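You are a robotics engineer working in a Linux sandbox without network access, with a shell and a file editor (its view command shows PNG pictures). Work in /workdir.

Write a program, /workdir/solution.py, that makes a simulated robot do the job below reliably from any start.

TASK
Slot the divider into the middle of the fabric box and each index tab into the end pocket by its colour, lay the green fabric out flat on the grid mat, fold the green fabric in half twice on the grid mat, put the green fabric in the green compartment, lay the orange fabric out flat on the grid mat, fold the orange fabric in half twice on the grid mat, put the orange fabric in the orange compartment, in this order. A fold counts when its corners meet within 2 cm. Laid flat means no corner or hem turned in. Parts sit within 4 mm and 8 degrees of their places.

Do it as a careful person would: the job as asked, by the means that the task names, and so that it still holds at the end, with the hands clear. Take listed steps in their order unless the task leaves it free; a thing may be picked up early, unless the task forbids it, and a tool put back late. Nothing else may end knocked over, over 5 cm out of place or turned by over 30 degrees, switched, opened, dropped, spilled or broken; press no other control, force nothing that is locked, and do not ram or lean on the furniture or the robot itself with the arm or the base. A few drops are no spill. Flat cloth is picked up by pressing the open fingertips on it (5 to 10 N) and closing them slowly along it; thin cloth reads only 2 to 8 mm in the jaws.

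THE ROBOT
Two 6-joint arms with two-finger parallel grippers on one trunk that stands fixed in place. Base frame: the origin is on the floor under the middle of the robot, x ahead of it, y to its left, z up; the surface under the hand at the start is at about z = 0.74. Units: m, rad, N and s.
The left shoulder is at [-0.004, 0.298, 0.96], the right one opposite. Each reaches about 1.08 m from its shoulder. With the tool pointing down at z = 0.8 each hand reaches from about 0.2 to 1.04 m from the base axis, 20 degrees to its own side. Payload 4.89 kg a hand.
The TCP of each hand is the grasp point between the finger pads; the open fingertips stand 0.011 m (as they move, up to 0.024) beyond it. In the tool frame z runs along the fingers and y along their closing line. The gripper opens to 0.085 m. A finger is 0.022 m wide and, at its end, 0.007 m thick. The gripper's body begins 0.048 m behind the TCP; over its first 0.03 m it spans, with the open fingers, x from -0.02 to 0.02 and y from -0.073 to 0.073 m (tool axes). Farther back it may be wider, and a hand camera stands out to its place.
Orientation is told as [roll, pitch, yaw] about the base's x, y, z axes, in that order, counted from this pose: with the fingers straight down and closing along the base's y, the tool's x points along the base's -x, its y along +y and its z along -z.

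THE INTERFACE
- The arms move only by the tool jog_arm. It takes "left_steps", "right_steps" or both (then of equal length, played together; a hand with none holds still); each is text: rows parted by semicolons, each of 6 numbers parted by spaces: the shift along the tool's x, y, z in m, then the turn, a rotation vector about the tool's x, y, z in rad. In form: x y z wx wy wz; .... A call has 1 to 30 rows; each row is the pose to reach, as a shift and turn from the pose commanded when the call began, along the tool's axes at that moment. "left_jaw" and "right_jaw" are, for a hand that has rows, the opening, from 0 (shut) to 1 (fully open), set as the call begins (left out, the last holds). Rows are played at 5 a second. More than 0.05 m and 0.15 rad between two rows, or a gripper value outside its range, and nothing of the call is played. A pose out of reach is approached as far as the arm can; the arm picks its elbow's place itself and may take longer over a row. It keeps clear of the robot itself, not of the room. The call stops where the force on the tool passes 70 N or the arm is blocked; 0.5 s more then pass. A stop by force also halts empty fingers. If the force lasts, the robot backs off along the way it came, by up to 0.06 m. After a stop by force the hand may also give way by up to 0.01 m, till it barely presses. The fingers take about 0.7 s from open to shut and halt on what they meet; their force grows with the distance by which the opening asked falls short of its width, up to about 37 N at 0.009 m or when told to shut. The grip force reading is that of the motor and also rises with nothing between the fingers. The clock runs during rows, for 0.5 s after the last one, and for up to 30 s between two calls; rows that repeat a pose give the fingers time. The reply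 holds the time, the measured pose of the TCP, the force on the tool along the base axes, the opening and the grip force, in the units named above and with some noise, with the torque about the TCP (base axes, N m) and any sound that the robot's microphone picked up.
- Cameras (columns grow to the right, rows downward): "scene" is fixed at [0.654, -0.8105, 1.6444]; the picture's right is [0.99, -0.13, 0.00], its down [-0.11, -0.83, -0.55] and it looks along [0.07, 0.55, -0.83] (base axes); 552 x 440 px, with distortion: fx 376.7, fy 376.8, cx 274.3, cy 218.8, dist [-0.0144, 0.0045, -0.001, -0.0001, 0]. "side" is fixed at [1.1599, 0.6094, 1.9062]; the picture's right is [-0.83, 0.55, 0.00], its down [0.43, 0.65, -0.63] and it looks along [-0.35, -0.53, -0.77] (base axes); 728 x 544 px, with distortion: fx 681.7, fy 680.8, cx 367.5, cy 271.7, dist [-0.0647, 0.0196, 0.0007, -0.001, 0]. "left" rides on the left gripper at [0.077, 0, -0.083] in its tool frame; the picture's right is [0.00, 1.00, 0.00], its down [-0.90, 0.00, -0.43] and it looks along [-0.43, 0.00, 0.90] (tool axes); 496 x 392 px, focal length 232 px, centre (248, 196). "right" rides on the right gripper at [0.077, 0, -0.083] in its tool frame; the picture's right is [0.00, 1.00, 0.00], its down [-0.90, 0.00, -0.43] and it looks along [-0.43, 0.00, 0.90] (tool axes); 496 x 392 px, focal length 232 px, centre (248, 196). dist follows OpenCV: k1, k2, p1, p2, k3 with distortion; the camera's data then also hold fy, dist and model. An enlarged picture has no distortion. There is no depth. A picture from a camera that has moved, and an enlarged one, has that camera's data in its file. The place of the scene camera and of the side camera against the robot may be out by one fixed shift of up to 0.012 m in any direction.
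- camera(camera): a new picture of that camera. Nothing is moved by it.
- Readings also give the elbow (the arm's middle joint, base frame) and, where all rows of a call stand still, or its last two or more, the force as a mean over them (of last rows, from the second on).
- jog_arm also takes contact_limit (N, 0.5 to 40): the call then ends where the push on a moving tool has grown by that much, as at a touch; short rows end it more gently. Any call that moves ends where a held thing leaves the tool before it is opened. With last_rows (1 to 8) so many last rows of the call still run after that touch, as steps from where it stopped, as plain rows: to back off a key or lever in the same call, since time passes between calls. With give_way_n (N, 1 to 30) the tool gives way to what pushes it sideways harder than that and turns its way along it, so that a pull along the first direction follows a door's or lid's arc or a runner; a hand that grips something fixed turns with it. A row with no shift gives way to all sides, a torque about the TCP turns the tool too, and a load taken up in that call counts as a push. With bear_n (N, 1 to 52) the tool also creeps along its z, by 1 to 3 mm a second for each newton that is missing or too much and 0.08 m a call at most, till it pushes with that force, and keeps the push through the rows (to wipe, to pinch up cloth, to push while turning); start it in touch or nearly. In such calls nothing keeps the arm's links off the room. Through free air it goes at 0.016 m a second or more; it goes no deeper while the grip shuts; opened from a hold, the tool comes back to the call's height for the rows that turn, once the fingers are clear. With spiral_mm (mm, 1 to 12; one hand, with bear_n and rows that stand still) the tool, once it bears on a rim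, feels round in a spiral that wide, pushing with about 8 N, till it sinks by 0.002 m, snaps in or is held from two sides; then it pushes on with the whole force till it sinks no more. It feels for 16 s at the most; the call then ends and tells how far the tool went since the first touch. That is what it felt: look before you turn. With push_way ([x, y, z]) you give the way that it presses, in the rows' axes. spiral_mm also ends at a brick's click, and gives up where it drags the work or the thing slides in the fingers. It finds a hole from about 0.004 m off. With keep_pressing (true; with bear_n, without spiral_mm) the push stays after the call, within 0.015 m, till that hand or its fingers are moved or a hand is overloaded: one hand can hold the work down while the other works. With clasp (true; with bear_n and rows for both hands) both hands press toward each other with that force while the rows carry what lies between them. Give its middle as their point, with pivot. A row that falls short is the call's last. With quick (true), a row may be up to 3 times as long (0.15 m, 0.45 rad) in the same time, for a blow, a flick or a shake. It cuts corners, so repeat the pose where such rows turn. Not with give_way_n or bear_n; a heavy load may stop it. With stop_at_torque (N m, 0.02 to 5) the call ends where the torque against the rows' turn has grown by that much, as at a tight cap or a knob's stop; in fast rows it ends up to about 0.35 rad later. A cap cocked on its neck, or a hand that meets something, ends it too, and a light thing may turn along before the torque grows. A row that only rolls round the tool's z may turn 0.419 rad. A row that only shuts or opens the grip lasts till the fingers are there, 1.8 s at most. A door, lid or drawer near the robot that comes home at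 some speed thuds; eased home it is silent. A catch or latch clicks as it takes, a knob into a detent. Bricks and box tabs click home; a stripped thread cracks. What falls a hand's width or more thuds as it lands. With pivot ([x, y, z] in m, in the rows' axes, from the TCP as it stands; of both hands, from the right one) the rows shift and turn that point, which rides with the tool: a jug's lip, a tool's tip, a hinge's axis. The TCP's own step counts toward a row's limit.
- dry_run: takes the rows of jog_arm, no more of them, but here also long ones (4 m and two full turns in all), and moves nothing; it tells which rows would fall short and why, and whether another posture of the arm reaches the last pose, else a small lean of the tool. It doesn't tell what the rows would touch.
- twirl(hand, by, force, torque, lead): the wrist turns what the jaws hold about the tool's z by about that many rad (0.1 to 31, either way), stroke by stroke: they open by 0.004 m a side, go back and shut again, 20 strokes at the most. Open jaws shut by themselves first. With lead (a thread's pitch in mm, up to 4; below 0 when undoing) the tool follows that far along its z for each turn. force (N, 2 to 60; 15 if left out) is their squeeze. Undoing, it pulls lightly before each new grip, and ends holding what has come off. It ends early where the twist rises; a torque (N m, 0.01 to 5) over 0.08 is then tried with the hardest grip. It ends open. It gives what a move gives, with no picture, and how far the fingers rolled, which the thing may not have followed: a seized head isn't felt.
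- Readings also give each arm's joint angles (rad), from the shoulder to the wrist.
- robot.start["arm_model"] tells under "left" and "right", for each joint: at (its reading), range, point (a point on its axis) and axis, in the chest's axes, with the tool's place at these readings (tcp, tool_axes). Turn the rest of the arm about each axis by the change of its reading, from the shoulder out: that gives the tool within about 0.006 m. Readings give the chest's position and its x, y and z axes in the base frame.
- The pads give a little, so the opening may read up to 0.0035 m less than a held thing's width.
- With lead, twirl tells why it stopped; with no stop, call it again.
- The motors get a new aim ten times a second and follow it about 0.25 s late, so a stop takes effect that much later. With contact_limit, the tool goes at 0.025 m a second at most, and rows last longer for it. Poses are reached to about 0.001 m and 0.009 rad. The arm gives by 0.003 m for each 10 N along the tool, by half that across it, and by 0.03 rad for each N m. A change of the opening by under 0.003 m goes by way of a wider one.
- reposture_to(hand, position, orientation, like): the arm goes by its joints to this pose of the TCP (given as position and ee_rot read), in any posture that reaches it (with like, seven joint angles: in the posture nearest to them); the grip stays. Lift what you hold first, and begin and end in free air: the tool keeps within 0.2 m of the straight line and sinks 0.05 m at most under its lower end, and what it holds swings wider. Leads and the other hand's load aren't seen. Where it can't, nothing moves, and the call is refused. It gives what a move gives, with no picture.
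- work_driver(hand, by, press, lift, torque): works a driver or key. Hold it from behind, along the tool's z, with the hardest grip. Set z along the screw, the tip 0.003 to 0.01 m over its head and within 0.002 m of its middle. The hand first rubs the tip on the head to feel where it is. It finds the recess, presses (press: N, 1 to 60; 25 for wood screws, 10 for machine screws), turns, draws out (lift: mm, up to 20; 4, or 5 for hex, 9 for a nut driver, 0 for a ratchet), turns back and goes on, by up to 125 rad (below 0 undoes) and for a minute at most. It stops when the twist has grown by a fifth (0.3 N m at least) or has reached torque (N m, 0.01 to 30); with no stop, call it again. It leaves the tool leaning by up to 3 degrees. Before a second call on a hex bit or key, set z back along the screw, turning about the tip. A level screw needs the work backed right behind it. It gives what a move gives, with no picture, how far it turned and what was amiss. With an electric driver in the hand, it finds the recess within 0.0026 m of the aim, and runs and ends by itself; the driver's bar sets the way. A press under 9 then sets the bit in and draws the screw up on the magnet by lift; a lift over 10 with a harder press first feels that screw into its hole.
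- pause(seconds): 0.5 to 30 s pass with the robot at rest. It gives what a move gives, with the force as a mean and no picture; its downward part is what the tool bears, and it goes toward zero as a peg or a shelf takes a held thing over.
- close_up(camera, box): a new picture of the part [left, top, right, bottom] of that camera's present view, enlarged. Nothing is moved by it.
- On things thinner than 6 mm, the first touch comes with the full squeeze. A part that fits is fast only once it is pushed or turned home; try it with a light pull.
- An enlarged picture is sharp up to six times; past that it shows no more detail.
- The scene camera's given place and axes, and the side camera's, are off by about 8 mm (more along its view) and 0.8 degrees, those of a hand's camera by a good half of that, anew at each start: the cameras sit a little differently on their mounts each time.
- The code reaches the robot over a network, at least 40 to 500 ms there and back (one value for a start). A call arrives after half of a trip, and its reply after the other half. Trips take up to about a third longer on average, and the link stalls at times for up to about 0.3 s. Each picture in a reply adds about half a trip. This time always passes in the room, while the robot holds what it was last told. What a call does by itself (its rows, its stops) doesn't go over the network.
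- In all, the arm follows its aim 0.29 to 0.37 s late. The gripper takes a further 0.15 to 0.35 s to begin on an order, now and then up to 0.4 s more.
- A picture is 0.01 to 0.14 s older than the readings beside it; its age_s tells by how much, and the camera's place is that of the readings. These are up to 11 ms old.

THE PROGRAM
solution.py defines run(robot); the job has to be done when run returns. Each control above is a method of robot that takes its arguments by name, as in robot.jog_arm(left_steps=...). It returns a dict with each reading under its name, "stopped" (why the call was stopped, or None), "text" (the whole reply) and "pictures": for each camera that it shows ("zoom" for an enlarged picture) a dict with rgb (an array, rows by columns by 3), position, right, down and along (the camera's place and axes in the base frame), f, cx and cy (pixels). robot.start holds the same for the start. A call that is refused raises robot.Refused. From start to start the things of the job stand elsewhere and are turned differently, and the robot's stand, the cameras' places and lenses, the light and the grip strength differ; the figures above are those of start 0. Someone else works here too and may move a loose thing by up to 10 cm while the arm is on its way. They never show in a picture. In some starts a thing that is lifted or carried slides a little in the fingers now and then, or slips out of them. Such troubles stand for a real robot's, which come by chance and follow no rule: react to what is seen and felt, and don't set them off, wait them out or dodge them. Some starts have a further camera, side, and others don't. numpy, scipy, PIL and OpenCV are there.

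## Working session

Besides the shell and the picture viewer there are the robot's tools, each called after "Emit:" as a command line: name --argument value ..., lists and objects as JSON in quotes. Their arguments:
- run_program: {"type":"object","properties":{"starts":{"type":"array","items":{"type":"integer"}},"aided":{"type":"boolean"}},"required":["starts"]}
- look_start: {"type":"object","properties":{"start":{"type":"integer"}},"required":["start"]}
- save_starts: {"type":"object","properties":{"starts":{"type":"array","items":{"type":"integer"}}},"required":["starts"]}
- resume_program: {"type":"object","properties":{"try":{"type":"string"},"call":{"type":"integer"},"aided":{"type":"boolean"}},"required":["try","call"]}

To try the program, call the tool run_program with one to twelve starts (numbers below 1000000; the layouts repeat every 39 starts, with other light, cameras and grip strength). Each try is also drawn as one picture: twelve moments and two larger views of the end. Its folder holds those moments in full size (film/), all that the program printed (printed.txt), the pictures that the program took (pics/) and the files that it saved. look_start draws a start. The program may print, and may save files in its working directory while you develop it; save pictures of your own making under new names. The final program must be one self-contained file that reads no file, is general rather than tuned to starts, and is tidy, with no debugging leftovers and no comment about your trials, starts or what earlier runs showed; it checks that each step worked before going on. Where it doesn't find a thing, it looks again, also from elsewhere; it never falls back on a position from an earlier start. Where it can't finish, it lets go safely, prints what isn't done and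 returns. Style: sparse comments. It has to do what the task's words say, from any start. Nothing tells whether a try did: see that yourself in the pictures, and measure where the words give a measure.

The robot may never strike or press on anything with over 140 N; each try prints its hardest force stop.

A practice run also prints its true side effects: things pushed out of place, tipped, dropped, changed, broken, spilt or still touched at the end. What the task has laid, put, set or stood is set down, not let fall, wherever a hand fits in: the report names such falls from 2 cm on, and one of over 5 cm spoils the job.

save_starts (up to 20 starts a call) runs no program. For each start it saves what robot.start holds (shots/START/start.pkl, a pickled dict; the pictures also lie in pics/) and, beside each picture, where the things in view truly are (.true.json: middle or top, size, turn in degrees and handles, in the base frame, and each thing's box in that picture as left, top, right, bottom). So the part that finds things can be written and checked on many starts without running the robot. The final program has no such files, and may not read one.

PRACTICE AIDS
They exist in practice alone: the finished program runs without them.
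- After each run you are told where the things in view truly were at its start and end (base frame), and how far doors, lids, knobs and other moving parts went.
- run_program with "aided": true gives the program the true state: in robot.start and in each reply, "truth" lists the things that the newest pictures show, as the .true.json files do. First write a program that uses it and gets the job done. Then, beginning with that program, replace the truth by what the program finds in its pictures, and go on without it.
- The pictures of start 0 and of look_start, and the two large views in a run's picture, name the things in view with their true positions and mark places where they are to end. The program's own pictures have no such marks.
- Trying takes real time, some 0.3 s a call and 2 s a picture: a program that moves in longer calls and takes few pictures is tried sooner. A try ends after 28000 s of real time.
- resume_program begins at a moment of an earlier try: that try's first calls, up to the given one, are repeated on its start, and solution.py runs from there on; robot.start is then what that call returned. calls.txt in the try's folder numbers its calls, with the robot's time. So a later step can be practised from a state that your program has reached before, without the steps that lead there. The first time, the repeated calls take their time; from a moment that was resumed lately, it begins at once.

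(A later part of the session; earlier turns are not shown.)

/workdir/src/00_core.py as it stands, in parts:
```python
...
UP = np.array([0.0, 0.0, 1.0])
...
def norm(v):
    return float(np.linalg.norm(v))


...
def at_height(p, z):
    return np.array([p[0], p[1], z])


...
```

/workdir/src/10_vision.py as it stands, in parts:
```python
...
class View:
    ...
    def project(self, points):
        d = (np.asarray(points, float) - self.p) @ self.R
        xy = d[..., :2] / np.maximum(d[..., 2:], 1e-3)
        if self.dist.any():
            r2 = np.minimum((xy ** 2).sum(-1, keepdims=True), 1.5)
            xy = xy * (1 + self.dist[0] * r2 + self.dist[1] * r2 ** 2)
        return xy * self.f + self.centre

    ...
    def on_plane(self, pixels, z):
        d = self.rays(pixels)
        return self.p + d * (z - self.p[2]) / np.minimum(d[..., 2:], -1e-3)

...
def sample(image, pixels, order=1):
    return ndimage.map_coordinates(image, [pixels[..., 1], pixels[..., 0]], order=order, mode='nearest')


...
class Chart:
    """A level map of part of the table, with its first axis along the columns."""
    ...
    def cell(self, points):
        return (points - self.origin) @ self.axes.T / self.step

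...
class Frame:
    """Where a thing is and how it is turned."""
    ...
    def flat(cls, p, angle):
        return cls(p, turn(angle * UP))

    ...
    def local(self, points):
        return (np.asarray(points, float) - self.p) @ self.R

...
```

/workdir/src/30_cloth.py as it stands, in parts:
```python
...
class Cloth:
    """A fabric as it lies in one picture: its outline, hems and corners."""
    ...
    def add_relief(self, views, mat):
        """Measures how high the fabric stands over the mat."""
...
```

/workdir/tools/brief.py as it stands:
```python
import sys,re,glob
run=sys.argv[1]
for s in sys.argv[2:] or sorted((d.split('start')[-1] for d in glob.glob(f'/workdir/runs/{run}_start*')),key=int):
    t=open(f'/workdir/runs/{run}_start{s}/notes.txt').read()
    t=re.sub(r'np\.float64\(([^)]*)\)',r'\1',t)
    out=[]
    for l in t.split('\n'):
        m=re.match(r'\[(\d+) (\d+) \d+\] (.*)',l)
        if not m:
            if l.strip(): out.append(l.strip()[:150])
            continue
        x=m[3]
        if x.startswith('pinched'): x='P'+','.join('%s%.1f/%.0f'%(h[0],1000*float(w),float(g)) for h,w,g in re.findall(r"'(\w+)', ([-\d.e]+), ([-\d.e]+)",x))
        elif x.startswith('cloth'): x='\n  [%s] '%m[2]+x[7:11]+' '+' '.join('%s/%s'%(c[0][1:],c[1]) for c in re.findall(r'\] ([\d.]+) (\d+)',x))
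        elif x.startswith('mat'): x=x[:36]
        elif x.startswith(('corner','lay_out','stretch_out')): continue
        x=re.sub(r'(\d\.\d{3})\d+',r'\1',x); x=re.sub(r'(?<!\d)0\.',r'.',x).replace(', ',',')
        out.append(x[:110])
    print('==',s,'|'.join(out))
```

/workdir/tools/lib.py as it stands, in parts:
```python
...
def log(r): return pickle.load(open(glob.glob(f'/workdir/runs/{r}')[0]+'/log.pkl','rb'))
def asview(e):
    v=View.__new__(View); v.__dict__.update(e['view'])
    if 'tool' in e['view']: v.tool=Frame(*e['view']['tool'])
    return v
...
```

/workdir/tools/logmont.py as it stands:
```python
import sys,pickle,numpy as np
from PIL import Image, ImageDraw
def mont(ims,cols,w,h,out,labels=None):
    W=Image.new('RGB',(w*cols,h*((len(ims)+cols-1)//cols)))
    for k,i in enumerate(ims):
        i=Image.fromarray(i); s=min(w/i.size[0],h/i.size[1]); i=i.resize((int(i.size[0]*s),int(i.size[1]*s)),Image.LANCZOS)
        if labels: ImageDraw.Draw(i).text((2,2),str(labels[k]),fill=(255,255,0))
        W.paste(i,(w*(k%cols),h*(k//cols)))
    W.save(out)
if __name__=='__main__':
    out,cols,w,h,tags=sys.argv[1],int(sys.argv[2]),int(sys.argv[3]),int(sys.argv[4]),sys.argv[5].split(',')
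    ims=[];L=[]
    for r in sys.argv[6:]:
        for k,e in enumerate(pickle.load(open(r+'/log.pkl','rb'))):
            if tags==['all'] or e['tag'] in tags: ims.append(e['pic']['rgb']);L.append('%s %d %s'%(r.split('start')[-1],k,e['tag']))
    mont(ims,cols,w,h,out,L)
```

Emit:
run_program --starts '[0,1,2,3,4,5,6,7,8,9,10,11]' --aided true

```text
start 0: the program ran to its end; ended at 273 s after 108 calls; force stops 0; side effects: none; picture: runs/013_start0/film.png
truly, at the start (base frame, m): divider middle [0.939, -0.334, 0.779], turned -118.0 degrees; green index tab middle [0.877, -0.357, 0.774], turned -118.0 degrees; orange index tab middle [0.924, -0.269, 0.774], turned -118.0 degrees; green fabric middle [0.62, -0.487, 0.755]; grid mat top [0.725, -0.226, 0.74], turned -99.0 degrees; green compartment top [0.719, 0.069, 0.746], turned -99.0 degrees; orange fabric middle [0.807, -0.548, 0.756]; orange compartment top [0.891, 0.042, 0.746], turned -99.0 degrees; fabric box middle [0.805, 0.055, 0.765], turned -99.0 degrees
truly, at the end (base frame, m): divider middle [0.939, -0.334, 0.779], turned -118.0 degrees; green index tab middle [0.877, -0.357, 0.774], turned -118.0 degrees; orange index tab middle [0.924, -0.269, 0.774], turned -118.0 degrees; green fabric middle [0.701, -0.294, 0.755]; grid mat top [0.725, -0.226, 0.74], turned -99.0 degrees; green compartment top [0.72, 0.07, 0.746], turned -99.0 degrees; orange fabric middle [0.807, -0.548, 0.756]; orange compartment top [0.892, 0.044, 0.746], turned -99.0 degrees; hat bobble middle [0.576, 0.332, 0.749], turned -99.0 degrees; doll bodice middle [0.655, 0.319, 0.758], turned -119.0 degrees; doll hat middle [0.743, 0.3, 0.748], turned -99.0 degrees; fabric box middle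 [0.806, 0.057, 0.765], turned -99.0 degrees; divider block middle [0.92, -0.323, 0.75], turned -118.0 degrees; doll shoe middle [0.596, 0.419, 0.747], turned -129.0 degrees; striped doll stocking middle [0.677, 0.397, 0.758], turned -99.0 degrees

start 1: the program ran to its end; ended at 249 s after 130 calls; force stops 0; side effects: none; picture: runs/013_start1/film.png
truly, at the start (base frame, m): divider middle [0.97, -0.267, 0.779], turned -123.0 degrees; green index tab middle [0.906, -0.285, 0.774], turned -123.0 degrees; orange index tab middle [0.96, -0.201, 0.774], turned -123.0 degrees; green fabric middle [0.62, -0.487, 0.755]; grid mat top [0.725, -0.226, 0.74], turned -99.0 degrees; green compartment top [0.719, 0.069, 0.746], turned -99.0 degrees; orange fabric middle [0.807, -0.548, 0.756]; orange compartment top [0.891, 0.042, 0.746], turned -99.0 degrees; fabric box middle [0.805, 0.055, 0.765], turned -99.0 degrees; doll bodice middle [0.655, 0.319, 0.758], turned -119.0 degrees; hat bobble middle [0.576, 0.332, 0.749], turned -99.0 degrees; doll hat middle [0.743, 0.3, 0.748], turned -99.0 degrees
truly, at the end (base frame, m): divider middle [0.97, -0.267, 0.779], turned -123.0 degrees; green index tab middle [0.906, -0.285, 0.774], turned -123.0 degrees; orange index tab middle [0.96, -0.201, 0.774], turned -123.0 degrees; green fabric middle [0.62, -0.487, 0.755]; grid mat top [0.725, -0.226, 0.74], turned -99.0 degrees; green compartment top [0.719, 0.069, 0.746], turned -99.0 degrees; orange fabric middle [0.68, -0.199, 0.743]; orange compartment top [0.891, 0.042, 0.746], turned -99.0 degrees; hat bobble middle [0.576, 0.332, 0.749], turned -99.0 degrees; doll bodice middle [0.655, 0.319, 0.758], turned -119.0 degrees; doll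 hat middle [0.743, 0.3, 0.748], turned -99.0 degrees; fabric box middle [0.805, 0.055, 0.765], turned -99.0 degrees; doll shoe middle [0.596, 0.419, 0.747], turned -129.0 degrees; striped doll stocking middle [0.677, 0.397, 0.758], turned -99.0 degrees; divider block middle [0.951, -0.255, 0.75], turned -123.0 degrees

start 2: the program ran to its end; ended at 257 s after 132 calls; force stops 0; side effects: none; picture: runs/013_start2/film.png
truly, at the start (base frame, m): divider middle [1.008, -0.23, 0.779], turned -125.0 degrees; green index tab middle [0.943, -0.245, 0.774], turned -125.0 degrees; orange index tab middle [1.001, -0.164, 0.774], turned -125.0 degrees; green fabric middle [0.621, -0.487, 0.755]; grid mat top [0.725, -0.226, 0.74], turned -99.0 degrees; green compartment top [0.719, 0.069, 0.746], turned -99.0 degrees; orange fabric middle [0.807, -0.548, 0.756]; orange compartment top [0.891, 0.042, 0.746], turned -99.0 degrees; fabric box middle [0.805, 0.055, 0.765], turned -99.0 degrees; yellow doll t-shirt middle [0.694, -0.855, 0.761]; doll bodice middle [0.655, 0.319, 0.758], turned -119.0 degrees
truly, at the end (base frame, m): divider middle [1.008, -0.23, 0.779], turned -125.0 degrees; green index tab middle [0.943, -0.245, 0.774], turned -125.0 degrees; orange index tab middle [1.001, -0.164, 0.774], turned -125.0 degrees; green fabric middle [0.68, -0.204, 0.742]; grid mat top [0.725, -0.226, 0.74], turned -99.0 degrees; green compartment top [0.721, 0.072, 0.746], turned -98.0 degrees; orange fabric middle [0.807, -0.548, 0.756]; orange compartment top [0.894, 0.049, 0.746], turned -98.0 degrees; hat bobble middle [0.576, 0.332, 0.749], turned -99.0 degrees; doll bodice middle [0.655, 0.319, 0.758], turned -119.0 degrees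; doll hat middle [0.743, 0.3, 0.748], turned -99.0 degrees; fabric box middle [0.807, 0.061, 0.765], turned -98.0 degrees; doll shoe middle [0.596, 0.419, 0.747], turned -129.0 degrees; striped doll stocking middle [0.677, 0.397, 0.758], turned -99.0 degrees

start 3: the program ran to its end; ended at 253 s after 126 calls; force stops 0; side effects: none; picture: runs/013_start3/film.png
truly, at the start (base frame, m): divider middle [1.013, -0.217, 0.779], turned -123.0 degrees; green index tab middle [0.949, -0.235, 0.774], turned -123.0 degrees; orange index tab middle [1.003, -0.151, 0.774], turned -123.0 degrees; green fabric middle [0.621, -0.487, 0.755]; grid mat top [0.725, -0.226, 0.74], turned -99.0 degrees; green compartment top [0.719, 0.069, 0.746], turned -99.0 degrees; orange fabric middle [0.807, -0.548, 0.756]; orange compartment top [0.891, 0.042, 0.746], turned -99.0 degrees; fabric box middle [0.805, 0.055, 0.765], turned -99.0 degrees; doll bodice middle [0.655, 0.319, 0.758], turned -119.0 degrees; doll hat middle [0.743, 0.3, 0.748], turned -99.0 degrees; hat bobble middle [0.576, 0.332, 0.749], turned -99.0 degrees; striped doll stocking middle [0.677, 0.397, 0.758], turned -99.0 degrees; doll flounce middle [0.761, 0.383, 0.747], turned -99.0 degrees; doll shoe middle [0.596, 0.419, 0.747], turned -129.0 degrees
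truly, at the end (base frame, m): divider middle [1.013, -0.217, 0.779], turned -123.0 degrees; green index tab middle [0.949, -0.235, 0.774], turned -123.0 degrees; orange index tab middle [1.003, -0.151, 0.774], turned -123.0 degrees; green fabric middle [0.621, -0.487, 0.755]; grid mat top [0.725, -0.226, 0.74], turned -99.0 degrees; green compartment top [0.719, 0.069, 0.746], turned -99.0 degrees; orange fabric middle [0.654, -0.182, 0.743]; orange compartment top [0.891, 0.042, 0.746], turned -99.0 degrees; hat bobble middle [0.576, 0.332, 0.749], turned -99.0 degrees; doll bodice middle [0.655, 0.319, 0.758], turned -119.0 degrees; doll hat middle [0.743, 0.3, 0.748], turned -99.0 degrees; fabric box middle [0.805, 0.055, 0.765], turned -99.0 degrees; doll shoe middle [0.596, 0.419, 0.747], turned -129.0 degrees; striped doll stocking middle [0.677, 0.397, 0.758], turned -99.0 degrees

start 4: the program ran to its end; ended at 282 s after 111 calls; force stops 0; side effects: none; picture: runs/013_start4/film.png
truly, at the start (base frame, m): divider middle [0.938, -0.302, 0.779], turned -98.0 degrees; green index tab middle [0.887, -0.345, 0.774], turned -98.0 degrees; orange index tab middle [0.901, -0.246, 0.774], turned -98.0 degrees; green fabric middle [0.621, -0.487, 0.755]; grid mat top [0.725, -0.226, 0.74], turned -99.0 degrees; green compartment top [0.719, 0.069, 0.746], turned -99.0 degrees; orange fabric middle [0.807, -0.548, 0.756]; orange compartment top [0.891, 0.042, 0.746], turned -99.0 degrees; fabric box middle [0.805, 0.055, 0.765], turned -99.0 degrees; doll bodice middle [0.655, 0.319, 0.758], turned -119.0 degrees; hat bobble middle [0.576, 0.332, 0.749], turned -99.0 degrees; doll hat middle [0.743, 0.3, 0.748], turned -99.0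 degrees
truly, at the end (base frame, m): divider middle [0.938, -0.302, 0.779], turned -98.0 degrees; green index tab middle [0.887, -0.345, 0.774], turned -98.0 degrees; orange index tab middle [0.9, -0.246, 0.774], turned -98.0 degrees; green fabric middle [0.781, -0.228, 0.742]; grid mat top [0.725, -0.226, 0.74], turned -99.0 degrees; green compartment top [0.718, 0.098, 0.746], turned -102.0 degrees; orange fabric middle [0.807, -0.548, 0.756]; orange compartment top [0.888, 0.063, 0.746], turned -102.0 degrees; hat bobble middle [0.576, 0.332, 0.749], turned -99.0 degrees; doll bodice middle [0.655, 0.319, 0.758], turned -119.0 degrees; divider block middle [0.916, -0.299, 0.75], turned -98.0 degrees; fabric box middle [0.803, 0.081, 0.765], turned -102.0 degrees; doll hat middle [0.743, 0.3, 0.748], turned -99.0 degrees; doll shoe middle [0.596, 0.419, 0.747], turned -129.0 degrees; striped doll stocking middle [0.677, 0.397, 0.758], turned -99.0 degrees

start 5: the program ran to its end; ended at 273 s after 142 calls; force stops 0; side effects: none; picture: runs/013_start5/film.png
truly, at the start (base frame, m): divider middle [0.961, -0.268, 0.779], turned -131.0 degrees; green index tab middle [0.895, -0.277, 0.774], turned -131.0 degrees; orange index tab middle [0.961, -0.201, 0.774], turned -131.0 degrees; green fabric middle [0.621, -0.487, 0.755]; grid mat top [0.725, -0.226, 0.74], turned -99.0 degrees; green compartment top [0.719, 0.069, 0.746], turned -99.0 degrees; orange fabric middle [0.807, -0.548, 0.756]; orange compartment top [0.891, 0.042, 0.746], turned -99.0 degrees; fabric box middle [0.805, 0.055, 0.765], turned -99.0 degrees
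truly, at the end (base frame, m): divider middle [0.961, -0.268, 0.779], turned -131.0 degrees; green index tab middle [0.895, -0.277, 0.774], turned -131.0 degrees; orange index tab middle [0.961, -0.201, 0.774], turned -131.0 degrees; green fabric middle [0.621, -0.487, 0.755]; grid mat top [0.725, -0.226, 0.74], turned -99.0 degrees; green compartment top [0.72, 0.092, 0.746], turned -101.0 degrees; orange fabric middle [0.67, -0.205, 0.744]; orange compartment top [0.891, 0.058, 0.746], turned -101.0 degrees; hat bobble middle [0.576, 0.332, 0.749], turned -99.0 degrees; doll bodice middle [0.655, 0.319, 0.758], turned -119.0 degrees; fabric box middle [0.806, 0.075, 0.765], turned -101.0 degrees; doll hat middle [0.743, 0.3, 0.748], turned -99.0 degrees; doll shoe middle [0.596, 0.419, 0.747], turned -129.0 degrees; striped doll stocking middle [0.677, 0.397, 0.758], turned -99.0 degrees; divider block middle [0.945, -0.254, 0.75], turned -131.0 degrees

start 6: the program ran to its end; ended at 236 s after 114 calls; force stops 0; side effects: none; picture: runs/013_start6/film.png
truly, at the start (base frame, m): divider middle [0.964, -0.304, 0.779], turned -101.0 degrees; green index tab middle [0.912, -0.344, 0.774], turned -101.0 degrees; orange index tab middle [0.93, -0.246, 0.774], turned -101.0 degrees; green fabric middle [0.621, -0.487, 0.755]; grid mat top [0.725, -0.226, 0.74], turned -99.0 degrees; green compartment top [0.719, 0.069, 0.746], turned -99.0 degrees; orange fabric middle [0.807, -0.548, 0.756]; orange compartment top [0.891, 0.042, 0.746], turned -99.0 degrees; fabric box middle [0.805, 0.055, 0.765], turned -99.0 degrees
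truly, at the end (base frame, m): divider middle [0.964, -0.304, 0.779], turned -101.0 degrees; green index tab middle [0.912, -0.344, 0.774], turned -101.0 degrees; orange index tab middle [0.93, -0.246, 0.774], turned -101.0 degrees; green fabric middle [0.746, -0.191, 0.743]; grid mat top [0.725, -0.226, 0.74], turned -99.0 degrees; green compartment top [0.719, 0.069, 0.746], turned -99.0 degrees; orange fabric middle [0.807, -0.548, 0.756]; orange compartment top [0.891, 0.042, 0.746], turned -99.0 degrees; hat bobble middle [0.576, 0.332, 0.749], turned -99.0 degrees; doll bodice middle [0.655, 0.319, 0.758], turned -119.0 degrees; doll hat middle [0.743, 0.3, 0.748], turned -99.0 degrees; fabric box middle [0.805, 0.055, 0.765], turned -99.0 degrees; doll shoe middle [0.596, 0.419, 0.747], turned -129.0 degrees; striped doll stocking middle [0.677, 0.397, 0.758], turned -99.0 degrees; divider block middle [0.942, -0.299, 0.75], turned -101.0 degrees

start 7: the program ran to its end; ended at 244 s after 110 calls; force stops 0; side effects: none; picture: runs/013_start7/film.png
truly, at the start (base frame, m): divider middle [0.964, -0.301, 0.779], turned -93.0 degrees; green index tab middle [0.918, -0.349, 0.774], turned -93.0 degrees; orange index tab middle [0.922, -0.249, 0.774], turned -93.0 degrees; green fabric middle [0.621, -0.487, 0.755]; grid mat top [0.725, -0.226, 0.74], turned -99.0 degrees; green compartment top [0.719, 0.069, 0.746], turned -99.0 degrees; orange fabric middle [0.807, -0.548, 0.756]; orange compartment top [0.891, 0.042, 0.746], turned -99.0 degrees; fabric box middle [0.805, 0.055, 0.765], turned -99.0 degrees; doll bodice middle [0.655, 0.319, 0.758], turned -119.0 degrees; hat bobble middle [0.576, 0.332, 0.749], turned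 -99.0 degrees
truly, at the end (base frame, m): divider middle [0.964, -0.301, 0.779], turned -93.0 degrees; green index tab middle [0.918, -0.349, 0.774], turned -93.0 degrees; orange index tab middle [0.922, -0.249, 0.774], turned -93.0 degrees; green fabric middle [0.621, -0.487, 0.755]; grid mat top [0.725, -0.226, 0.74], turned -99.0 degrees; green compartment top [0.717, 0.099, 0.746], turned -101.0 degrees; orange fabric middle [0.677, -0.213, 0.743]; orange compartment top [0.888, 0.065, 0.746], turned -101.0 degrees; hat bobble middle [0.576, 0.332, 0.749], turned -99.0 degrees; doll bodice middle [0.655, 0.319, 0.758], turned -119.0 degrees; fabric box middle [0.803, 0.082, 0.765], turned -101.0 degrees; doll hat middle [0.743, 0.3, 0.748], turned -99.0 degrees; doll shoe middle [0.596, 0.419, 0.747], turned -129.0 degrees; striped doll stocking middle [0.677, 0.397, 0.758], turned -99.0 degrees; divider block middle [0.942, -0.3, 0.75], turned -93.0 degrees

start 8: the program ran to its end; ended at 253 s after 114 calls; force stops 0; side effects: none; picture: runs/013_start8/film.png
truly, at the start (base frame, m): divider middle [0.99, -0.238, 0.779], turned -91.0 degrees; green index tab middle [0.946, -0.287, 0.774], turned -91.0 degrees; orange index tab middle [0.947, -0.187, 0.774], turned -91.0 degrees; green fabric middle [0.621, -0.487, 0.755]; grid mat top [0.725, -0.226, 0.74], turned -99.0 degrees; green compartment top [0.719, 0.069, 0.746], turned -99.0 degrees; orange fabric middle [0.807, -0.548, 0.756]; orange compartment top [0.891, 0.042, 0.746], turned -99.0 degrees; fabric box middle [0.805, 0.055, 0.765], turned -99.0 degrees; doll bodice middle [0.655, 0.319, 0.758], turned -119.0 degrees; doll hat middle [0.743, 0.3, 0.748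], turned -99.0 degrees; hat bobble middle [0.576, 0.332, 0.749], turned -99.0 degrees; striped doll stocking middle [0.677, 0.397, 0.758], turned -99.0 degrees
truly, at the end (base frame, m): divider middle [0.99, -0.238, 0.779], turned -91.0 degrees; green index tab middle [0.946, -0.287, 0.774], turned -91.0 degrees; orange index tab middle [0.947, -0.187, 0.774], turned -91.0 degrees; green fabric middle [0.669, -0.208, 0.744]; grid mat top [0.725, -0.226, 0.74], turned -99.0 degrees; green compartment top [0.724, 0.078, 0.746], turned -96.0 degrees; orange fabric middle [0.807, -0.548, 0.756]; orange compartment top [0.897, 0.06, 0.746], turned -96.0 degrees; hat bobble middle [0.576, 0.332, 0.749], turned -99.0 degrees; doll bodice middle [0.655, 0.319, 0.758], turned -119.0 degrees; doll hat middle [0.743, 0.3, 0.748], turned -99.0 degrees; fabric box middle [0.81, 0.069, 0.765], turned -96.0 degrees; doll shoe middle [0.596, 0.419, 0.747], turned -129.0 degrees; striped doll stocking middle [0.677, 0.397, 0.758], turned -99.0 degrees

start 9: the program ran to its end; ended at 257 s after 119 calls; force stops 0; side effects: none; picture: runs/013_start9/film.png
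truly, at the start (base frame, m): divider middle [0.961, -0.227, 0.779], turned -111.0 degrees; green index tab middle [0.902, -0.258, 0.774], turned -111.0 degrees; orange index tab middle [0.938, -0.165, 0.774], turned -111.0 degrees; green fabric middle [0.621, -0.487, 0.755]; grid mat top [0.725, -0.226, 0.74], turned -99.0 degrees; green compartment top [0.719, 0.069, 0.746], turned -99.0 degrees; orange fabric middle [0.807, -0.548, 0.756]; orange compartment top [0.891, 0.042, 0.746], turned -99.0 degrees; fabric box middle [0.805, 0.055, 0.765], turned -99.0 degrees; doll bodice middle [0.655, 0.319, 0.758], turned -119.0 degrees; doll hat middle [0.743, 0.3, 0.748], turned -99.0 degrees; hat bobble middle [0.576, 0.332, 0.749], turned -99.0 degrees; striped doll stocking middle [0.677, 0.397, 0.758], turned -99.0 degrees; doll flounce middle [0.761, 0.383, 0.747], turned -99.0 degrees; doll shoe middle [0.596, 0.419, 0.747], turned -129.0 degrees
truly, at the end (base frame, m): divider middle [0.961, -0.227, 0.779], turned -111.0 degrees; green index tab middle [0.902, -0.258, 0.774], turned -111.0 degrees; orange index tab middle [0.938, -0.165, 0.774], turned -111.0 degrees; green fabric middle [0.62, -0.487, 0.755]; grid mat top [0.725, -0.226, 0.74], turned -99.0 degrees; green compartment top [0.719, 0.069, 0.746], turned -99.0 degrees; orange fabric middle [0.665, -0.224, 0.746]; orange compartment top [0.891, 0.042, 0.746], turned -99.0 degrees; hat bobble middle [0.576, 0.332, 0.749], turned -99.0 degrees; doll bodice middle [0.655, 0.319, 0.758], turned -119.0 degrees; doll hat middle [0.743, 0.3, 0.748], turned -99.0 degrees; fabric box middle [0.805, 0.055, 0.765], turned -99.0 degrees; doll shoe middle [0.596, 0.419, 0.747], turned -129.0 degrees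; divider block middle [0.941, -0.219, 0.75], turned -111.0 degrees; striped doll stocking middle [0.677, 0.397, 0.758], turned -99.0 degrees

start 10: the program ran to its end; ended at 259 s after 132 calls; force stops 0; side effects: none; picture: runs/013_start10/film.png
truly, at the start (base frame, m): divider middle [0.974, -0.216, 0.779], turned -102.0 degrees; green index tab middle [0.921, -0.256, 0.774], turned -102.0 degrees; orange index tab middle [0.941, -0.158, 0.774], turned -102.0 degrees; green fabric middle [0.62, -0.487, 0.755]; grid mat top [0.725, -0.226, 0.74], turned -99.0 degrees; green compartment top [0.719, 0.069, 0.746], turned -99.0 degrees; orange fabric middle [0.807, -0.548, 0.756]; orange compartment top [0.891, 0.042, 0.746], turned -99.0 degrees; doll head middle [0.611, 0.523, 0.756], turned -69.0 degrees; doll shoe middle [0.596, 0.419, 0.747], turned -129.0 degrees; hat bobble middle [0.576, 0.332, 0.749], turned -99.0 degrees; doll shoe middle [0.629, 0.628, 0.747], turned -74.0 degrees; striped doll stocking middle [0.677, 0.397, 0.758], turned -99.0 degrees; doll bodice middle [0.655, 0.319, 0.758], turned -119.0 degrees; doll plinth middle [0.735, 0.504, 0.783], turned -99.0 degrees; striped doll stocking middle [0.713, 0.624, 0.758], turned -99.0 degrees
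truly, at the end (base frame, m): divider middle [0.974, -0.216, 0.779], turned -102.0 degrees; green index tab middle [0.921, -0.256, 0.774], turned -102.0 degrees; orange index tab middle [0.941, -0.158, 0.774], turned -102.0 degrees; green fabric middle [0.682, -0.202, 0.744]; grid mat top [0.725, -0.226, 0.74], turned -99.0 degrees; green compartment top [0.719, 0.069, 0.746], turned -99.0 degrees; orange fabric middle [0.807, -0.548, 0.756]; orange compartment top [0.891, 0.042, 0.746], turned -99.0 degrees; hat bobble middle [0.576, 0.332, 0.749], turned -99.0 degrees; doll bodice middle [0.655, 0.319, 0.758], turned -119.0 degrees; doll hat middle [0.743, 0.3, 0.748], turned -99.0 degrees; fabric box middle [0.805, 0.055, 0.765], turned -99.0 degrees; doll shoe middle [0.596, 0.419, 0.747], turned -129.0 degrees; striped doll stocking middle [0.677, 0.397, 0.758], turned -99.0 degrees; divider block middle [0.953, -0.212, 0.75], turned -102.0 degrees

start 11: the program ran to its end; ended at 266 s after 126 calls; force stops 0; side effects: none; picture: runs/013_start11/film.png
truly, at the start (base frame, m): divider middle [0.984, -0.234, 0.779], turned -124.0 degrees; green index tab middle [0.92, -0.252, 0.774], turned -124.0 degrees; orange index tab middle [0.976, -0.168, 0.774], turned -124.0 degrees; green fabric middle [0.62, -0.487, 0.755]; grid mat top [0.725, -0.226, 0.74], turned -99.0 degrees; green compartment top [0.719, 0.069, 0.746], turned -99.0 degrees; orange fabric middle [0.807, -0.548, 0.756]; orange compartment top [0.891, 0.042, 0.746], turned -99.0 degrees; fabric box middle [0.805, 0.055, 0.765], turned -99.0 degrees; doll bodice middle [0.655, 0.319, 0.758], turned -119.0 degrees; hat bobble middle [0.576, 0.332, 0.749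], turned -99.0 degrees; doll hat middle [0.743, 0.3, 0.748], turned -99.0 degrees
truly, at the end (base frame, m): divider middle [0.984, -0.234, 0.779], turned -124.0 degrees; green index tab middle [0.92, -0.252, 0.774], turned -124.0 degrees; orange index tab middle [0.976, -0.168, 0.774], turned -124.0 degrees; green fabric middle [0.62, -0.487, 0.755]; grid mat top [0.725, -0.226, 0.74], turned -99.0 degrees; green compartment top [0.729, 0.079, 0.746], turned -96.0 degrees; orange fabric middle [0.735, -0.194, 0.743]; orange compartment top [0.902, 0.061, 0.746], turned -96.0 degrees; hat bobble middle [0.576, 0.332, 0.749], turned -99.0 degrees; doll bodice middle [0.655, 0.319, 0.758], turned -119.0 degrees; doll hat middle [0.743, 0.3, 0.748], turned -99.0 degrees; fabric box middle [0.815, 0.07, 0.765], turned -96.0 degrees; doll shoe middle [0.596, 0.419, 0.747], turned -129.0 degrees; striped doll stocking middle [0.677, 0.397, 0.758], turned -99.0 degrees
```

```bash
cd /workdir && python3 tools/brief.py 013 | cut -c1-260
```

```text
== 0 
  [22] .015 .86/0|pair .99/.99 n1  1 t.0 [-.11 -.2 ]e.58 h1.3 [-.03 -.34]e.16 h11.6|hang [-.09 -.2 ] .99 True|Pr1.9/6|
  [74] .027 .80/0 .61/2|pair .72/.72 n1  1 t.4 [-.09 -.02]d.26 h9.5 [ .02 -.06]C.29 h11.7|Pl2.1/4,r3.1/6|taut .193 .094 2.1|
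  [127] .024 .49/2|pair .57/.57 n1  -1 t.2 [-.03  .09]e.25 h7.3 [.08 .01]e.12 h12.6|hang [-.03  .06] .26 False|Pr1.8/37|
  [177] .021 .35/0|pair .58/.58 n1  -1 t.2 [-.14 -.01]e.11 h24.5 [ .01 -.12]e.20 h15.7|Pl2.8/4,r1.7/35|taut .195 .042 1.9|
  [227] .020 .67/2 .65/0|pair .65/.65 n1  -1 t.2 [-.13  .04]e.08 h26.0 [-.03 -.04]C.37 h8.1|hang [-.03 -.04] .37 True|Pr1.6/6|
  [272] .016 .44/1 .34/3 .16/1|NOT
== 1 
  [20] .018 .67/1|hang [ .09 -.4 ] .34 False|Pr1.4/38|
  [61] .020 .89/8 .66/2|pair 1.16/1.24 n2  -1 t.4 [-.07 -.02]C.90 h3.8 [-.06 -.13]d.10 h23.3|Pl1.6/38,r2.5/38|taut .121 .037 1.2|
  [99] .021 .89/7 .64/0|pair .54/.54 n2  1 t.0 [-.04  .08]C.37 h8.9 [-.13 -.06]e-.09 h19.9|hang [-.04  .07] .37 True|Pr1.6/36|
  [136] .032 .89/2 .78/0|pair 1.09/1.09 n1  -1 t-.0 [-.09  .03]d.56 h3.6 [-.02 -.15]d.25 h4.5|Pl2.3/38,r1.8/38|taut .182 .005 3.6|
  [173] .033 .93/0 .52/2|pair 1.10/1.10 n1  1 t-.0 [-.14  .1 ]d.35 h3.4 [-.05 -.06]d.48 h4.7|Pl1.5/33,r3.6/7|taut .168 .001 3.2|
  [212] .048 .88/3 .77/5|pair 1.30/1.31 n2  -1 t.2 [-.09  .02]e.58 h3.6 [ .05 -.1 ]e.46 h4.6|Pl1.5/33,r1.6/38|taut .182 .023 1.6|
  [249] .048 .84/7 .73/4|NOT
== 2 
  [18] .015 .91/0 .69/3|pair 1.09/1.09 n1  -1 t.0 [-.11 -.2 ]e.62 h2.0 [-.05 -.33]C.25 h17.2|Pl2.1/10,r2.4/29|taut .155 .027 1.7|
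  [61] .041 .86/0 .69/0|pair 1.54/1.54 n1  1 t.0 [-.07  .09]d.61 h2.2 [ .01 -.11]C.61 h5.6|Pl1.9/26,r2.2/10|taut .235 .033 1.8|
  [102] .042 .95/0 .89/1|pair 2.13/2.13 n1  -1 t.0 [-.07  .07]C1.06 h1.6 [ .05 -.07]C.79 h3.0|Pl1.8/29,r1.6/29|taut .188 .020 2.2|
  [138] .053 .86/6 .86/0 .73/1 .57/1|pair 1.61/1.61 n1  -1 t.0 [-.06  .13]e.64 h.2 [-.04 -.1 ]e.63 h2.2|Pl1.4/29,r1.9/28|taut .245 .034 1.8|
  [180] .035 .94/1 .80/5 .63/0 .53/1 .35/1|pair 1.59/1.74 n4  1 t.0 [-.07  .14]C.37 h6.8 [-.03 -.06]C.91 h4.0|Pl1.5/28,r1.9/25|taut .207 .011 1.9|
  [218] .052 .92/3 .73/18 .68/1 .59/4|pair 1.86/1.94 n2  -1 t.0 [-.09  .09]C.90 h3.7 [ .02 -.09]e.64 h1.5|Pl1.8/29,r1.8/29|taut .225 .022 2.5|
  [257] .048 .94/2 .90/1 .76/1|NOT
== 3 
  [20] .018 .58/0|hang [ .09 -.4 ] .17 False|Pr1.8/30|
  [60] .027 .93/2 .62/2 .47/3 .34/9|pair 1.75/1.75 n1  -1 t.0 [-.04  .06]e.60 h3.3 [-.02 -.14]C.85 h2.3|Pl1.8/31,r1.5/30|taut .257 .070 1.7|
  [100] .036 .95/2 .75/7 .68/0|pair 1.93/2.03 n4  1 t-.0 [-.02  .14]e.64 h1.6 [-.   -.03]C1.04 h.3|Pl1.5/31,r2.1/6|taut .157 .003 1.8|
  [141] .056 .92/3 .92/2 .89/7|pair 1.93/1.93 n1  -1 t.0 [.03 .16]C.96 h3.6 [-.08 -.07]e.65 h2.5|OFF left .006 .002 stopped in row 2 (left hand): the held thing left the tool; the commanded pose is now the m|OFF right .005 .003 stopped in row 2 (left hand): th
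  [166] .043 .88/7 .66/6|pair 1.58/1.58 n1  1 t-.2 [-.08  .1 ]e.64 h1.9 [ .1  -.03]C.61 h5.8|Pl1.5/30,r1.6/31|taut .256 .065 2.1|
  [213] .040 .87/0 .73/3 .37/24|pair 1.63/1.63 n1  -1 t-.0 [-.    .14]C.68 h2.0 [ .03 -.07]e.63 h2.6|Pl1.6/30,r1.7/30|taut .217 .016 1.8|
  [252] .049 .93/1 .89/1 .64/3|NOT
== 4 
  [24] .015 .92/0|pair 1.01/1.01 n1  1 t.0 [-.11 -.2 ]e.63 h1.6 [-.03 -.33]e.14 h12.0|hang [-.09 -.2 ] .97 True|Pr2.2/22|
  [73] .044 .96/0 .57/1|pair 1.89/1.89 n1  1 t-.0 [-.05  .06]C1.07 h.7 [ .03 -.15]e.49 h4.6|Pl1.9/8,r1.7/5|taut .258 .039 2.2|
  [127] .047 .87/2 .80/3|pair 1.79/1.79 n1  -1 t.0 [.03 .15]C.77 h2.6 [-.1   .02]C.74 h4.9|Pl1.6/22,r1.5/21|taut .192 .015 1.9|
  [174] .053 .94/1 .81/5 .48/0|pair 2.02/2.02 n1  1 t-.0 [.06 .08]C1.06 h1.2 [-.06 -.1 ]e.63 h.9|Pl2.1/4,r1.7/21|taut .240 .033 1.4|
  [227] .045 .83/2 .65/6 .49/0|pair 1.58/1.58 n1  1 t.0 [-.02  .14]e.64 h.5 [ .03 -.07]d.63 h2.5|Pl2.1/19,r1.9/8|taut .212 .013 2.3|
  [281] .034 .81/7 .53/0 .28/2|NOT
== 5 
  [19] .018 .59/2|hang [ .09 -.4 ] .20 True|Pr1.7/38|
  [54] .028 .88/3 .81/0 .71/3|pair 1.78/1.81 n2 hem 1 t.2 [-.08  .01]d.15 h28.3 [ .04 -.1 ]C.99 h.0|Pl1.5/38,r1.9/38|taut .149 .019 1.3|
  [94] .026 .84/0 .67/1 .57/2 .33/6|pair 1.25/1.25 n1  1 t.0 [.08 .11]C.13 h9.8 [ .05 -.12]C.80 h4.4|hang [ .05 -.12] .80 True|Pr.0/31|the orange fabric is not in the fingers|
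  [110] .027 .80/0 .63/1 .56/4 .47/4|pair 1.66/1.66 n1  1 t-.0 [.09 .11]e.57 h3.1 [ .08 -.12]C.76 h2.9|Pl1.3/38,r1.0/38|taut .239 .022 2.1|
  [152] .047 .92/1 .91/0|pair 1.86/1.86 n1  -1 t.0 [-.01  .12]e.64 h2.3 [-.04 -.13]C.89 h4.1|Pl1.5/38,r1.7/34|taut .266 .027 2.2|
  [190] .041 .90/2 .83/12 .81/3|pair 1.54/1.59 n5  1 t-.0 [-.04  .12]e.61 h3.3 [-.06 -.08]e.62 h2.6|Pl1.8/4,r1.5/38|taut .200 .015 2.4|
  [232] .048 .94/2 .82/5 .46/17|pair 1.11/1.24 n8  -1 t.0 [-.09  .08]e.38 h5.6 [ .03 -.1 ]e.40 h5.3|Pl1.4/38,r1.8/38|taut .223 .026 2.6|
  [273] .035 .92/0 .79/1|NOT
== 6 
  [20] .016 .91/0 .80/3 .56/0|pair 1.16/1.16 n1  1 t.0 [-.11 -.19]e.64 h1.5 [-.03 -.33]C.28 h14.1|Pl1.7/36,r2.4/7|taut .178 .031 1.4|
  [65] .033 .92/1 .83/1 .60/6 .13/6|pair 1.97/1.97 n1  -1 t.0 [-.07  .07]C.75 h4.9 [ .02 -.07]C.97 h2.6|Pl1.9/14,r2.0/6|taut .178 .028 .4|
  [109] .056 .89/4 .82/2 .74/16 .58/1|pair 1.73/1.73 n1  1 t.0 [-.03  .13]e.65 h.6 [ .05 -.08]C.76 h4.7|Pl2.0/5,r1.5/41|taut .221 .016 1.5|
  [153] .047 .93/0 .82/3 .74/16|pair 1.63/1.66 n4  -1 t-.0 [-.01  .11]d.61 h3.3 [-.09 -.04]C.76 h4.1|Pl1.6/40,r1.5/39|taut .171 .006 1.6|
  [195] .050 .84/3 .76/9 .73/9 .64/0|pair 1.67/1.67 n1  1 t.0 [-.06  .14]e.59 h3.5 [ .03 -.06]C.76 h4.5|Pl1.5/40,r1.4/41|taut .228 .023 1.0|
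  [236] .048 .89/2 .71/2 .50/18|NOT
== 7 
  [21] .018 .57/0|hang [ .09 -.4 ] .19 True|Pr2.6/14|
  [59] .027 .92/1 .57/4 .43/2|pair 1.43/1.43 n1  1 t.0 [-.04  .03]C1.01 h1.2 [ .01 -.15]C.13 h7.4|Pl1.5/32,r1.9/28|taut .254 .068 2.1|
  [110] .031 .44/16 .28/21 .20/3|pair 1.53/1.55 n2  -1 t.0 [-.    .14]e.64 h2.9 [ .01 -.03]e.65 h2.5|Pl1.6/29,r2.1/8|taut .169 .021 1.8|
  [152] .051 .96/1 .82/4 .61/11 .55/3|pair 2.16/2.16 n1  1 t-.0 [.08 .06]C1.01 h3.2 [-.13 -.01]C.83 h1.8|Pl1.6/32,r2.1/5|taut .276 .071 2.3|
  [201] .044 .97/0 .86/5 .84/11|pair 2.34/2.34 n1 hem -1 t.0 [.02 .12]d.63 h2.8 [-.08 -.03]C.99 h3.5|Pl1.7/32,r1.4/32|taut .196 .029 1.6|
  [243] .050 .95/0 .91/4 .84/6 .49/0|NOT
== 8 
  [21] .015 .92/0 .76/2|pair 1.15/1.15 n1  -1 t.0 [-.11 -.2 ]e.65 h1.8 [-.04 -.33]C.27 h16.2|Pl1.6/33,r1.8/34|taut .169 .037 1.2|
  [68] .051 .95/0 .61/3 .14/1|pair 2.02/2.02 n1  1 t.0 [.04 .1 ]e.64 h2.9 [ .   -.11]C1.06 h1.3|Pl1.8/8,r2.0/11|taut .220 .019 1.8|
  [114] .049 .93/0 .80/0 .75/3 .42/1|pair 1.95/1.95 n1  -1 t-.0 [-.03  .11]d.60 h3.2 [-.09 -.08]C1.05 h2.8|Pl2.0/12,r1.5/34|taut .194 .009 2.7|
  [160] .052 .93/2 .92/0 .73/8 .49/1|pair 1.76/1.76 n1  1 t.0 [-.02  .12]d.65 h3.0 [-.09 -.09]C.78 h3.3|Pl1.8/34,r1.3/31|taut .239 .029 2.1|
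  [208] .038 .81/0 .35/0|pair 1.84/1.84 n1 hem -1 t.2 [-.04  .02]d.61 h1.2 [ .07 -.08]C.63 h4.0|Pl1.3/34,r1.4/34|taut .140 .019 1.7|
  [253] .049 .93/1 .69/0 .67/0|NOT
== 9 
  [19] .017 .57/0|hang [ .09 -.4 ] .26 False|Pr1.7/32|
  [66] .023 .96/0 .92/5 .22/4|pair 1.48/1.48 n1  1 t.4 [-.14  .  ]C1.03 h1.2 [-.03 -.03]e.28 h7.7|OFF left .010 .002 stopped in row 2 (left hand): the held thing left the tool; the commanded pose is now the m|OFF right .007 .002 stopped in row 2 (left hand): t
  [94] .022 .65/3 .61/1|pair .91/.93 n2  -1 t.0 [-.07  .02]e.57 h3.8 [-.07 -.15]e.09 h20.1|hang [-.07  .02] .57 False|Pr2.1/10|
  [133] .028 .89/1 .60/1 .27/0 .22/0|pair 1.21/1.21 n1  1 t.4 [-.09  .02]C.34 h9.6 [ .03 -.04]C.66 h5.3|Pl2.1/9,r7.7/18|taut .173 .054 2.5|
  [175] .030 .88/5 .64/0|pair 1.02/1.02 n1  1 t.2 [-.02  .07]e.19 h12.9 [ .11 -.01]e.61 h2.6|hang [.08 .01] .64 False|Pr1.8/4|
  [215] .018 .46/0|pair .60/.60 n1  -1 t.2 [-.08 -.14]e.32 h6.7 [ .04 -.12]e.10 h31.4|Pl1.6/32,r1.8/31|taut .167 .073 1.2|
  [257] .033 .91/1|NOT
== 10 
  [18] .016 .93/0 .83/3|pair 1.16/1.16 n1  -1 t.0 [-.11 -.19]e.62 h.7 [-.06 -.33]C.31 h14.4|Pl1.7/38,r1.8/8|taut .164 .031 1.6|
  [59] .045 .93/0 .87/1 .44/2|pair 2.07/2.07 n1  1 t.0 [.04 .07]C.74 h4.7 [ .02 -.13]C1.02 h2.0|Pl1.6/38,r2.1/7|taut .208 .015 1.6|
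  [102] .052 .94/0 .89/0 .79/5 .75/6|pair 2.33/2.33 n1 hem -1 t.0 [-.08  .1 ]d.65 h2.1 [-.07 -.08]C.98 h3.3|Pl2.1/4,r1.7/38|taut .187 .025 .9|
  [143] .049 .92/2 .91/1 .87/1 .81/5|pair 1.75/1.75 n1  1 t.0 [-.01  .12]e.64 h1.7 [ .03 -.09]C.78 h4.7|Pl1.8/37,r1.4/37|taut .224 .018 1.6|
  [181] .044 .94/0 .80/2 .79/0 .76/1|pair 1.71/1.71 n1  -1 t-.0 [-.05  .11]d.64 h2.6 [-.07 -.09]C.77 h4.8|Pl2.1/8,r1.6/38|taut .195 .003 2.9|
  [221] .047 .91/2 .79/0 .73/7 .72/1|pair 1.59/1.59 n1  -1 t.0 [-.09  .14]e.62 h3.2 [-.05 -.07]e.64 h1.0|Pl1.6/38,r1.6/34|taut .226 .020 1.9|
  [258] .026 .85/4 .76/2 .64/0 .14/12|NOT
== 11 
  [19] .017 .56/0|hang [ .09 -.4 ] .24 False|Pr1.5/34|
  [63] .024 .95/0|pair 1.42/1.42 n1  -1 t.0 [-.08  .01]C1.07 h.4 [-.07 -.15]e.12 h12.8|Pl1.6/39,r.2/30|the orange fabric is not in the fingers|
  [88] .024 .84/0 .10/4|pair 1.02/1.02 n1  1 t.0 [-.05  .03]C.40 h5.7 [-.03 -.16]e.34 h6.2|Pl1.5/39,r1.8/7|taut .269 .093 1.4|
  [133] .026 .96/2|pair 1.73/1.73 n1  -1 t.2 [-.04  .03]C1.03 h1.1 [ .01 -.09]e.50 h4.2|Pl1.9/6,r1.4/39|taut .113 .004 1.7|
  [173] .027 .75/6 .39/2 .38/3|hang [-.15  .02] .56 False|Pr1.7/39|
  [220] .031 .53/10|pair 1.55/1.55 n1  1 t.0 [-.09  .05]e.63 h1.8 [ .   -.11]e.63 h1.9|Pl1.9/11,r1.9/9|taut .220 .034 2.0|
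  [266] .049 .93/1 .69/15 .46/9|NOT
```

```bash
cd /workdir && cat > tools/seq2.py <<'E'
from lib import *
# seq2.py run size out mode starts...   mode: p = pictures, h = with heights, s = with sheets
run,size,out,mode=sys.argv[1],int(sys.argv[2]),sys.argv[3],sys.argv[4]
MT=Frame.flat([.725,-.226,.74],np.radians(-9))
ims=[];L=[]; n=1920//size
for s in sys.argv[5:]:
    lg=log(f'{run}_start{s}'); row=[]; hs=[]
    for k,e in enumerate(lg):
        if e['tag']=='sheet' and 's' in mode: row.append((e['pic']['rgb'],'')); hs.append((np.zeros((9,9,3),np.uint8),''))
        if e['tag']!='survey' or k+2>=len(lg) or lg[k+1]['tag']!='slant': continue
        v=asview(e); col=e.get('colour') or ['green','orange'][int(s)%2]; near=v.on_plane(v.size/2,.742)
        if 'f' in mode and norm(near-MT.p)>.15: continue
        c=Cloth(v,col,near,free=lambda p:MT.local(p)[...,1]<.19)
        ch=Chart(at_height((c.edge.min(0)+c.edge.max(0))/2,.742),(.165,.175),.001,np.radians(-9))
        im=cv2.remap(v.rgb,v.project(ch.points).astype(np.float32),None,cv2.INTER_LINEAR)
        im=np.clip(im*(170/max(np.percentile(im,85),60)),0,255).astype(np.uint8)
        for p,d in e.get('grips',[]):
            w=np.cross(UP,d)*.011
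            for sg in(1,-1): cv2.line(im,*(tuple(int(x) for x in ch.cell(p+sg*d*.02+t*w)) for t in(1,-1)),(255,0,255),3)
        row.append((im[::-1],'%s/%d %.0fs %.3f'%(s,k,e['read']['time'],c.area)))
        if 'h' in mode:
            c.add_relief([v,asview(lg[k+1]),asview(lg[k+2])],MT); z=sample(c.height,c.map.cell(ch.points))
            col=cv2.applyColorMap(np.clip((z+.001)/.012*255,0,255).astype(np.uint8),cv2.COLORMAP_TURBO)[...,::-1].copy()
            col[~sample(c.mask,c.chart.cell(ch.points),0)]//=3; hs.append((col[::-1],''))
    for r in (row,hs)[:1+('h' in mode)]:
        r+=[(np.zeros((9,9,3),np.uint8),'')]*(-len(r)%n); ims+=[x[0] for x in r]; L+=[x[1] for x in r]
mont(ims,n,size,int(size*1.06),out,L)
E
python3 tools/seq2.py 013 320 view/a.png hf 2 10 
```

```text
(no output)
```

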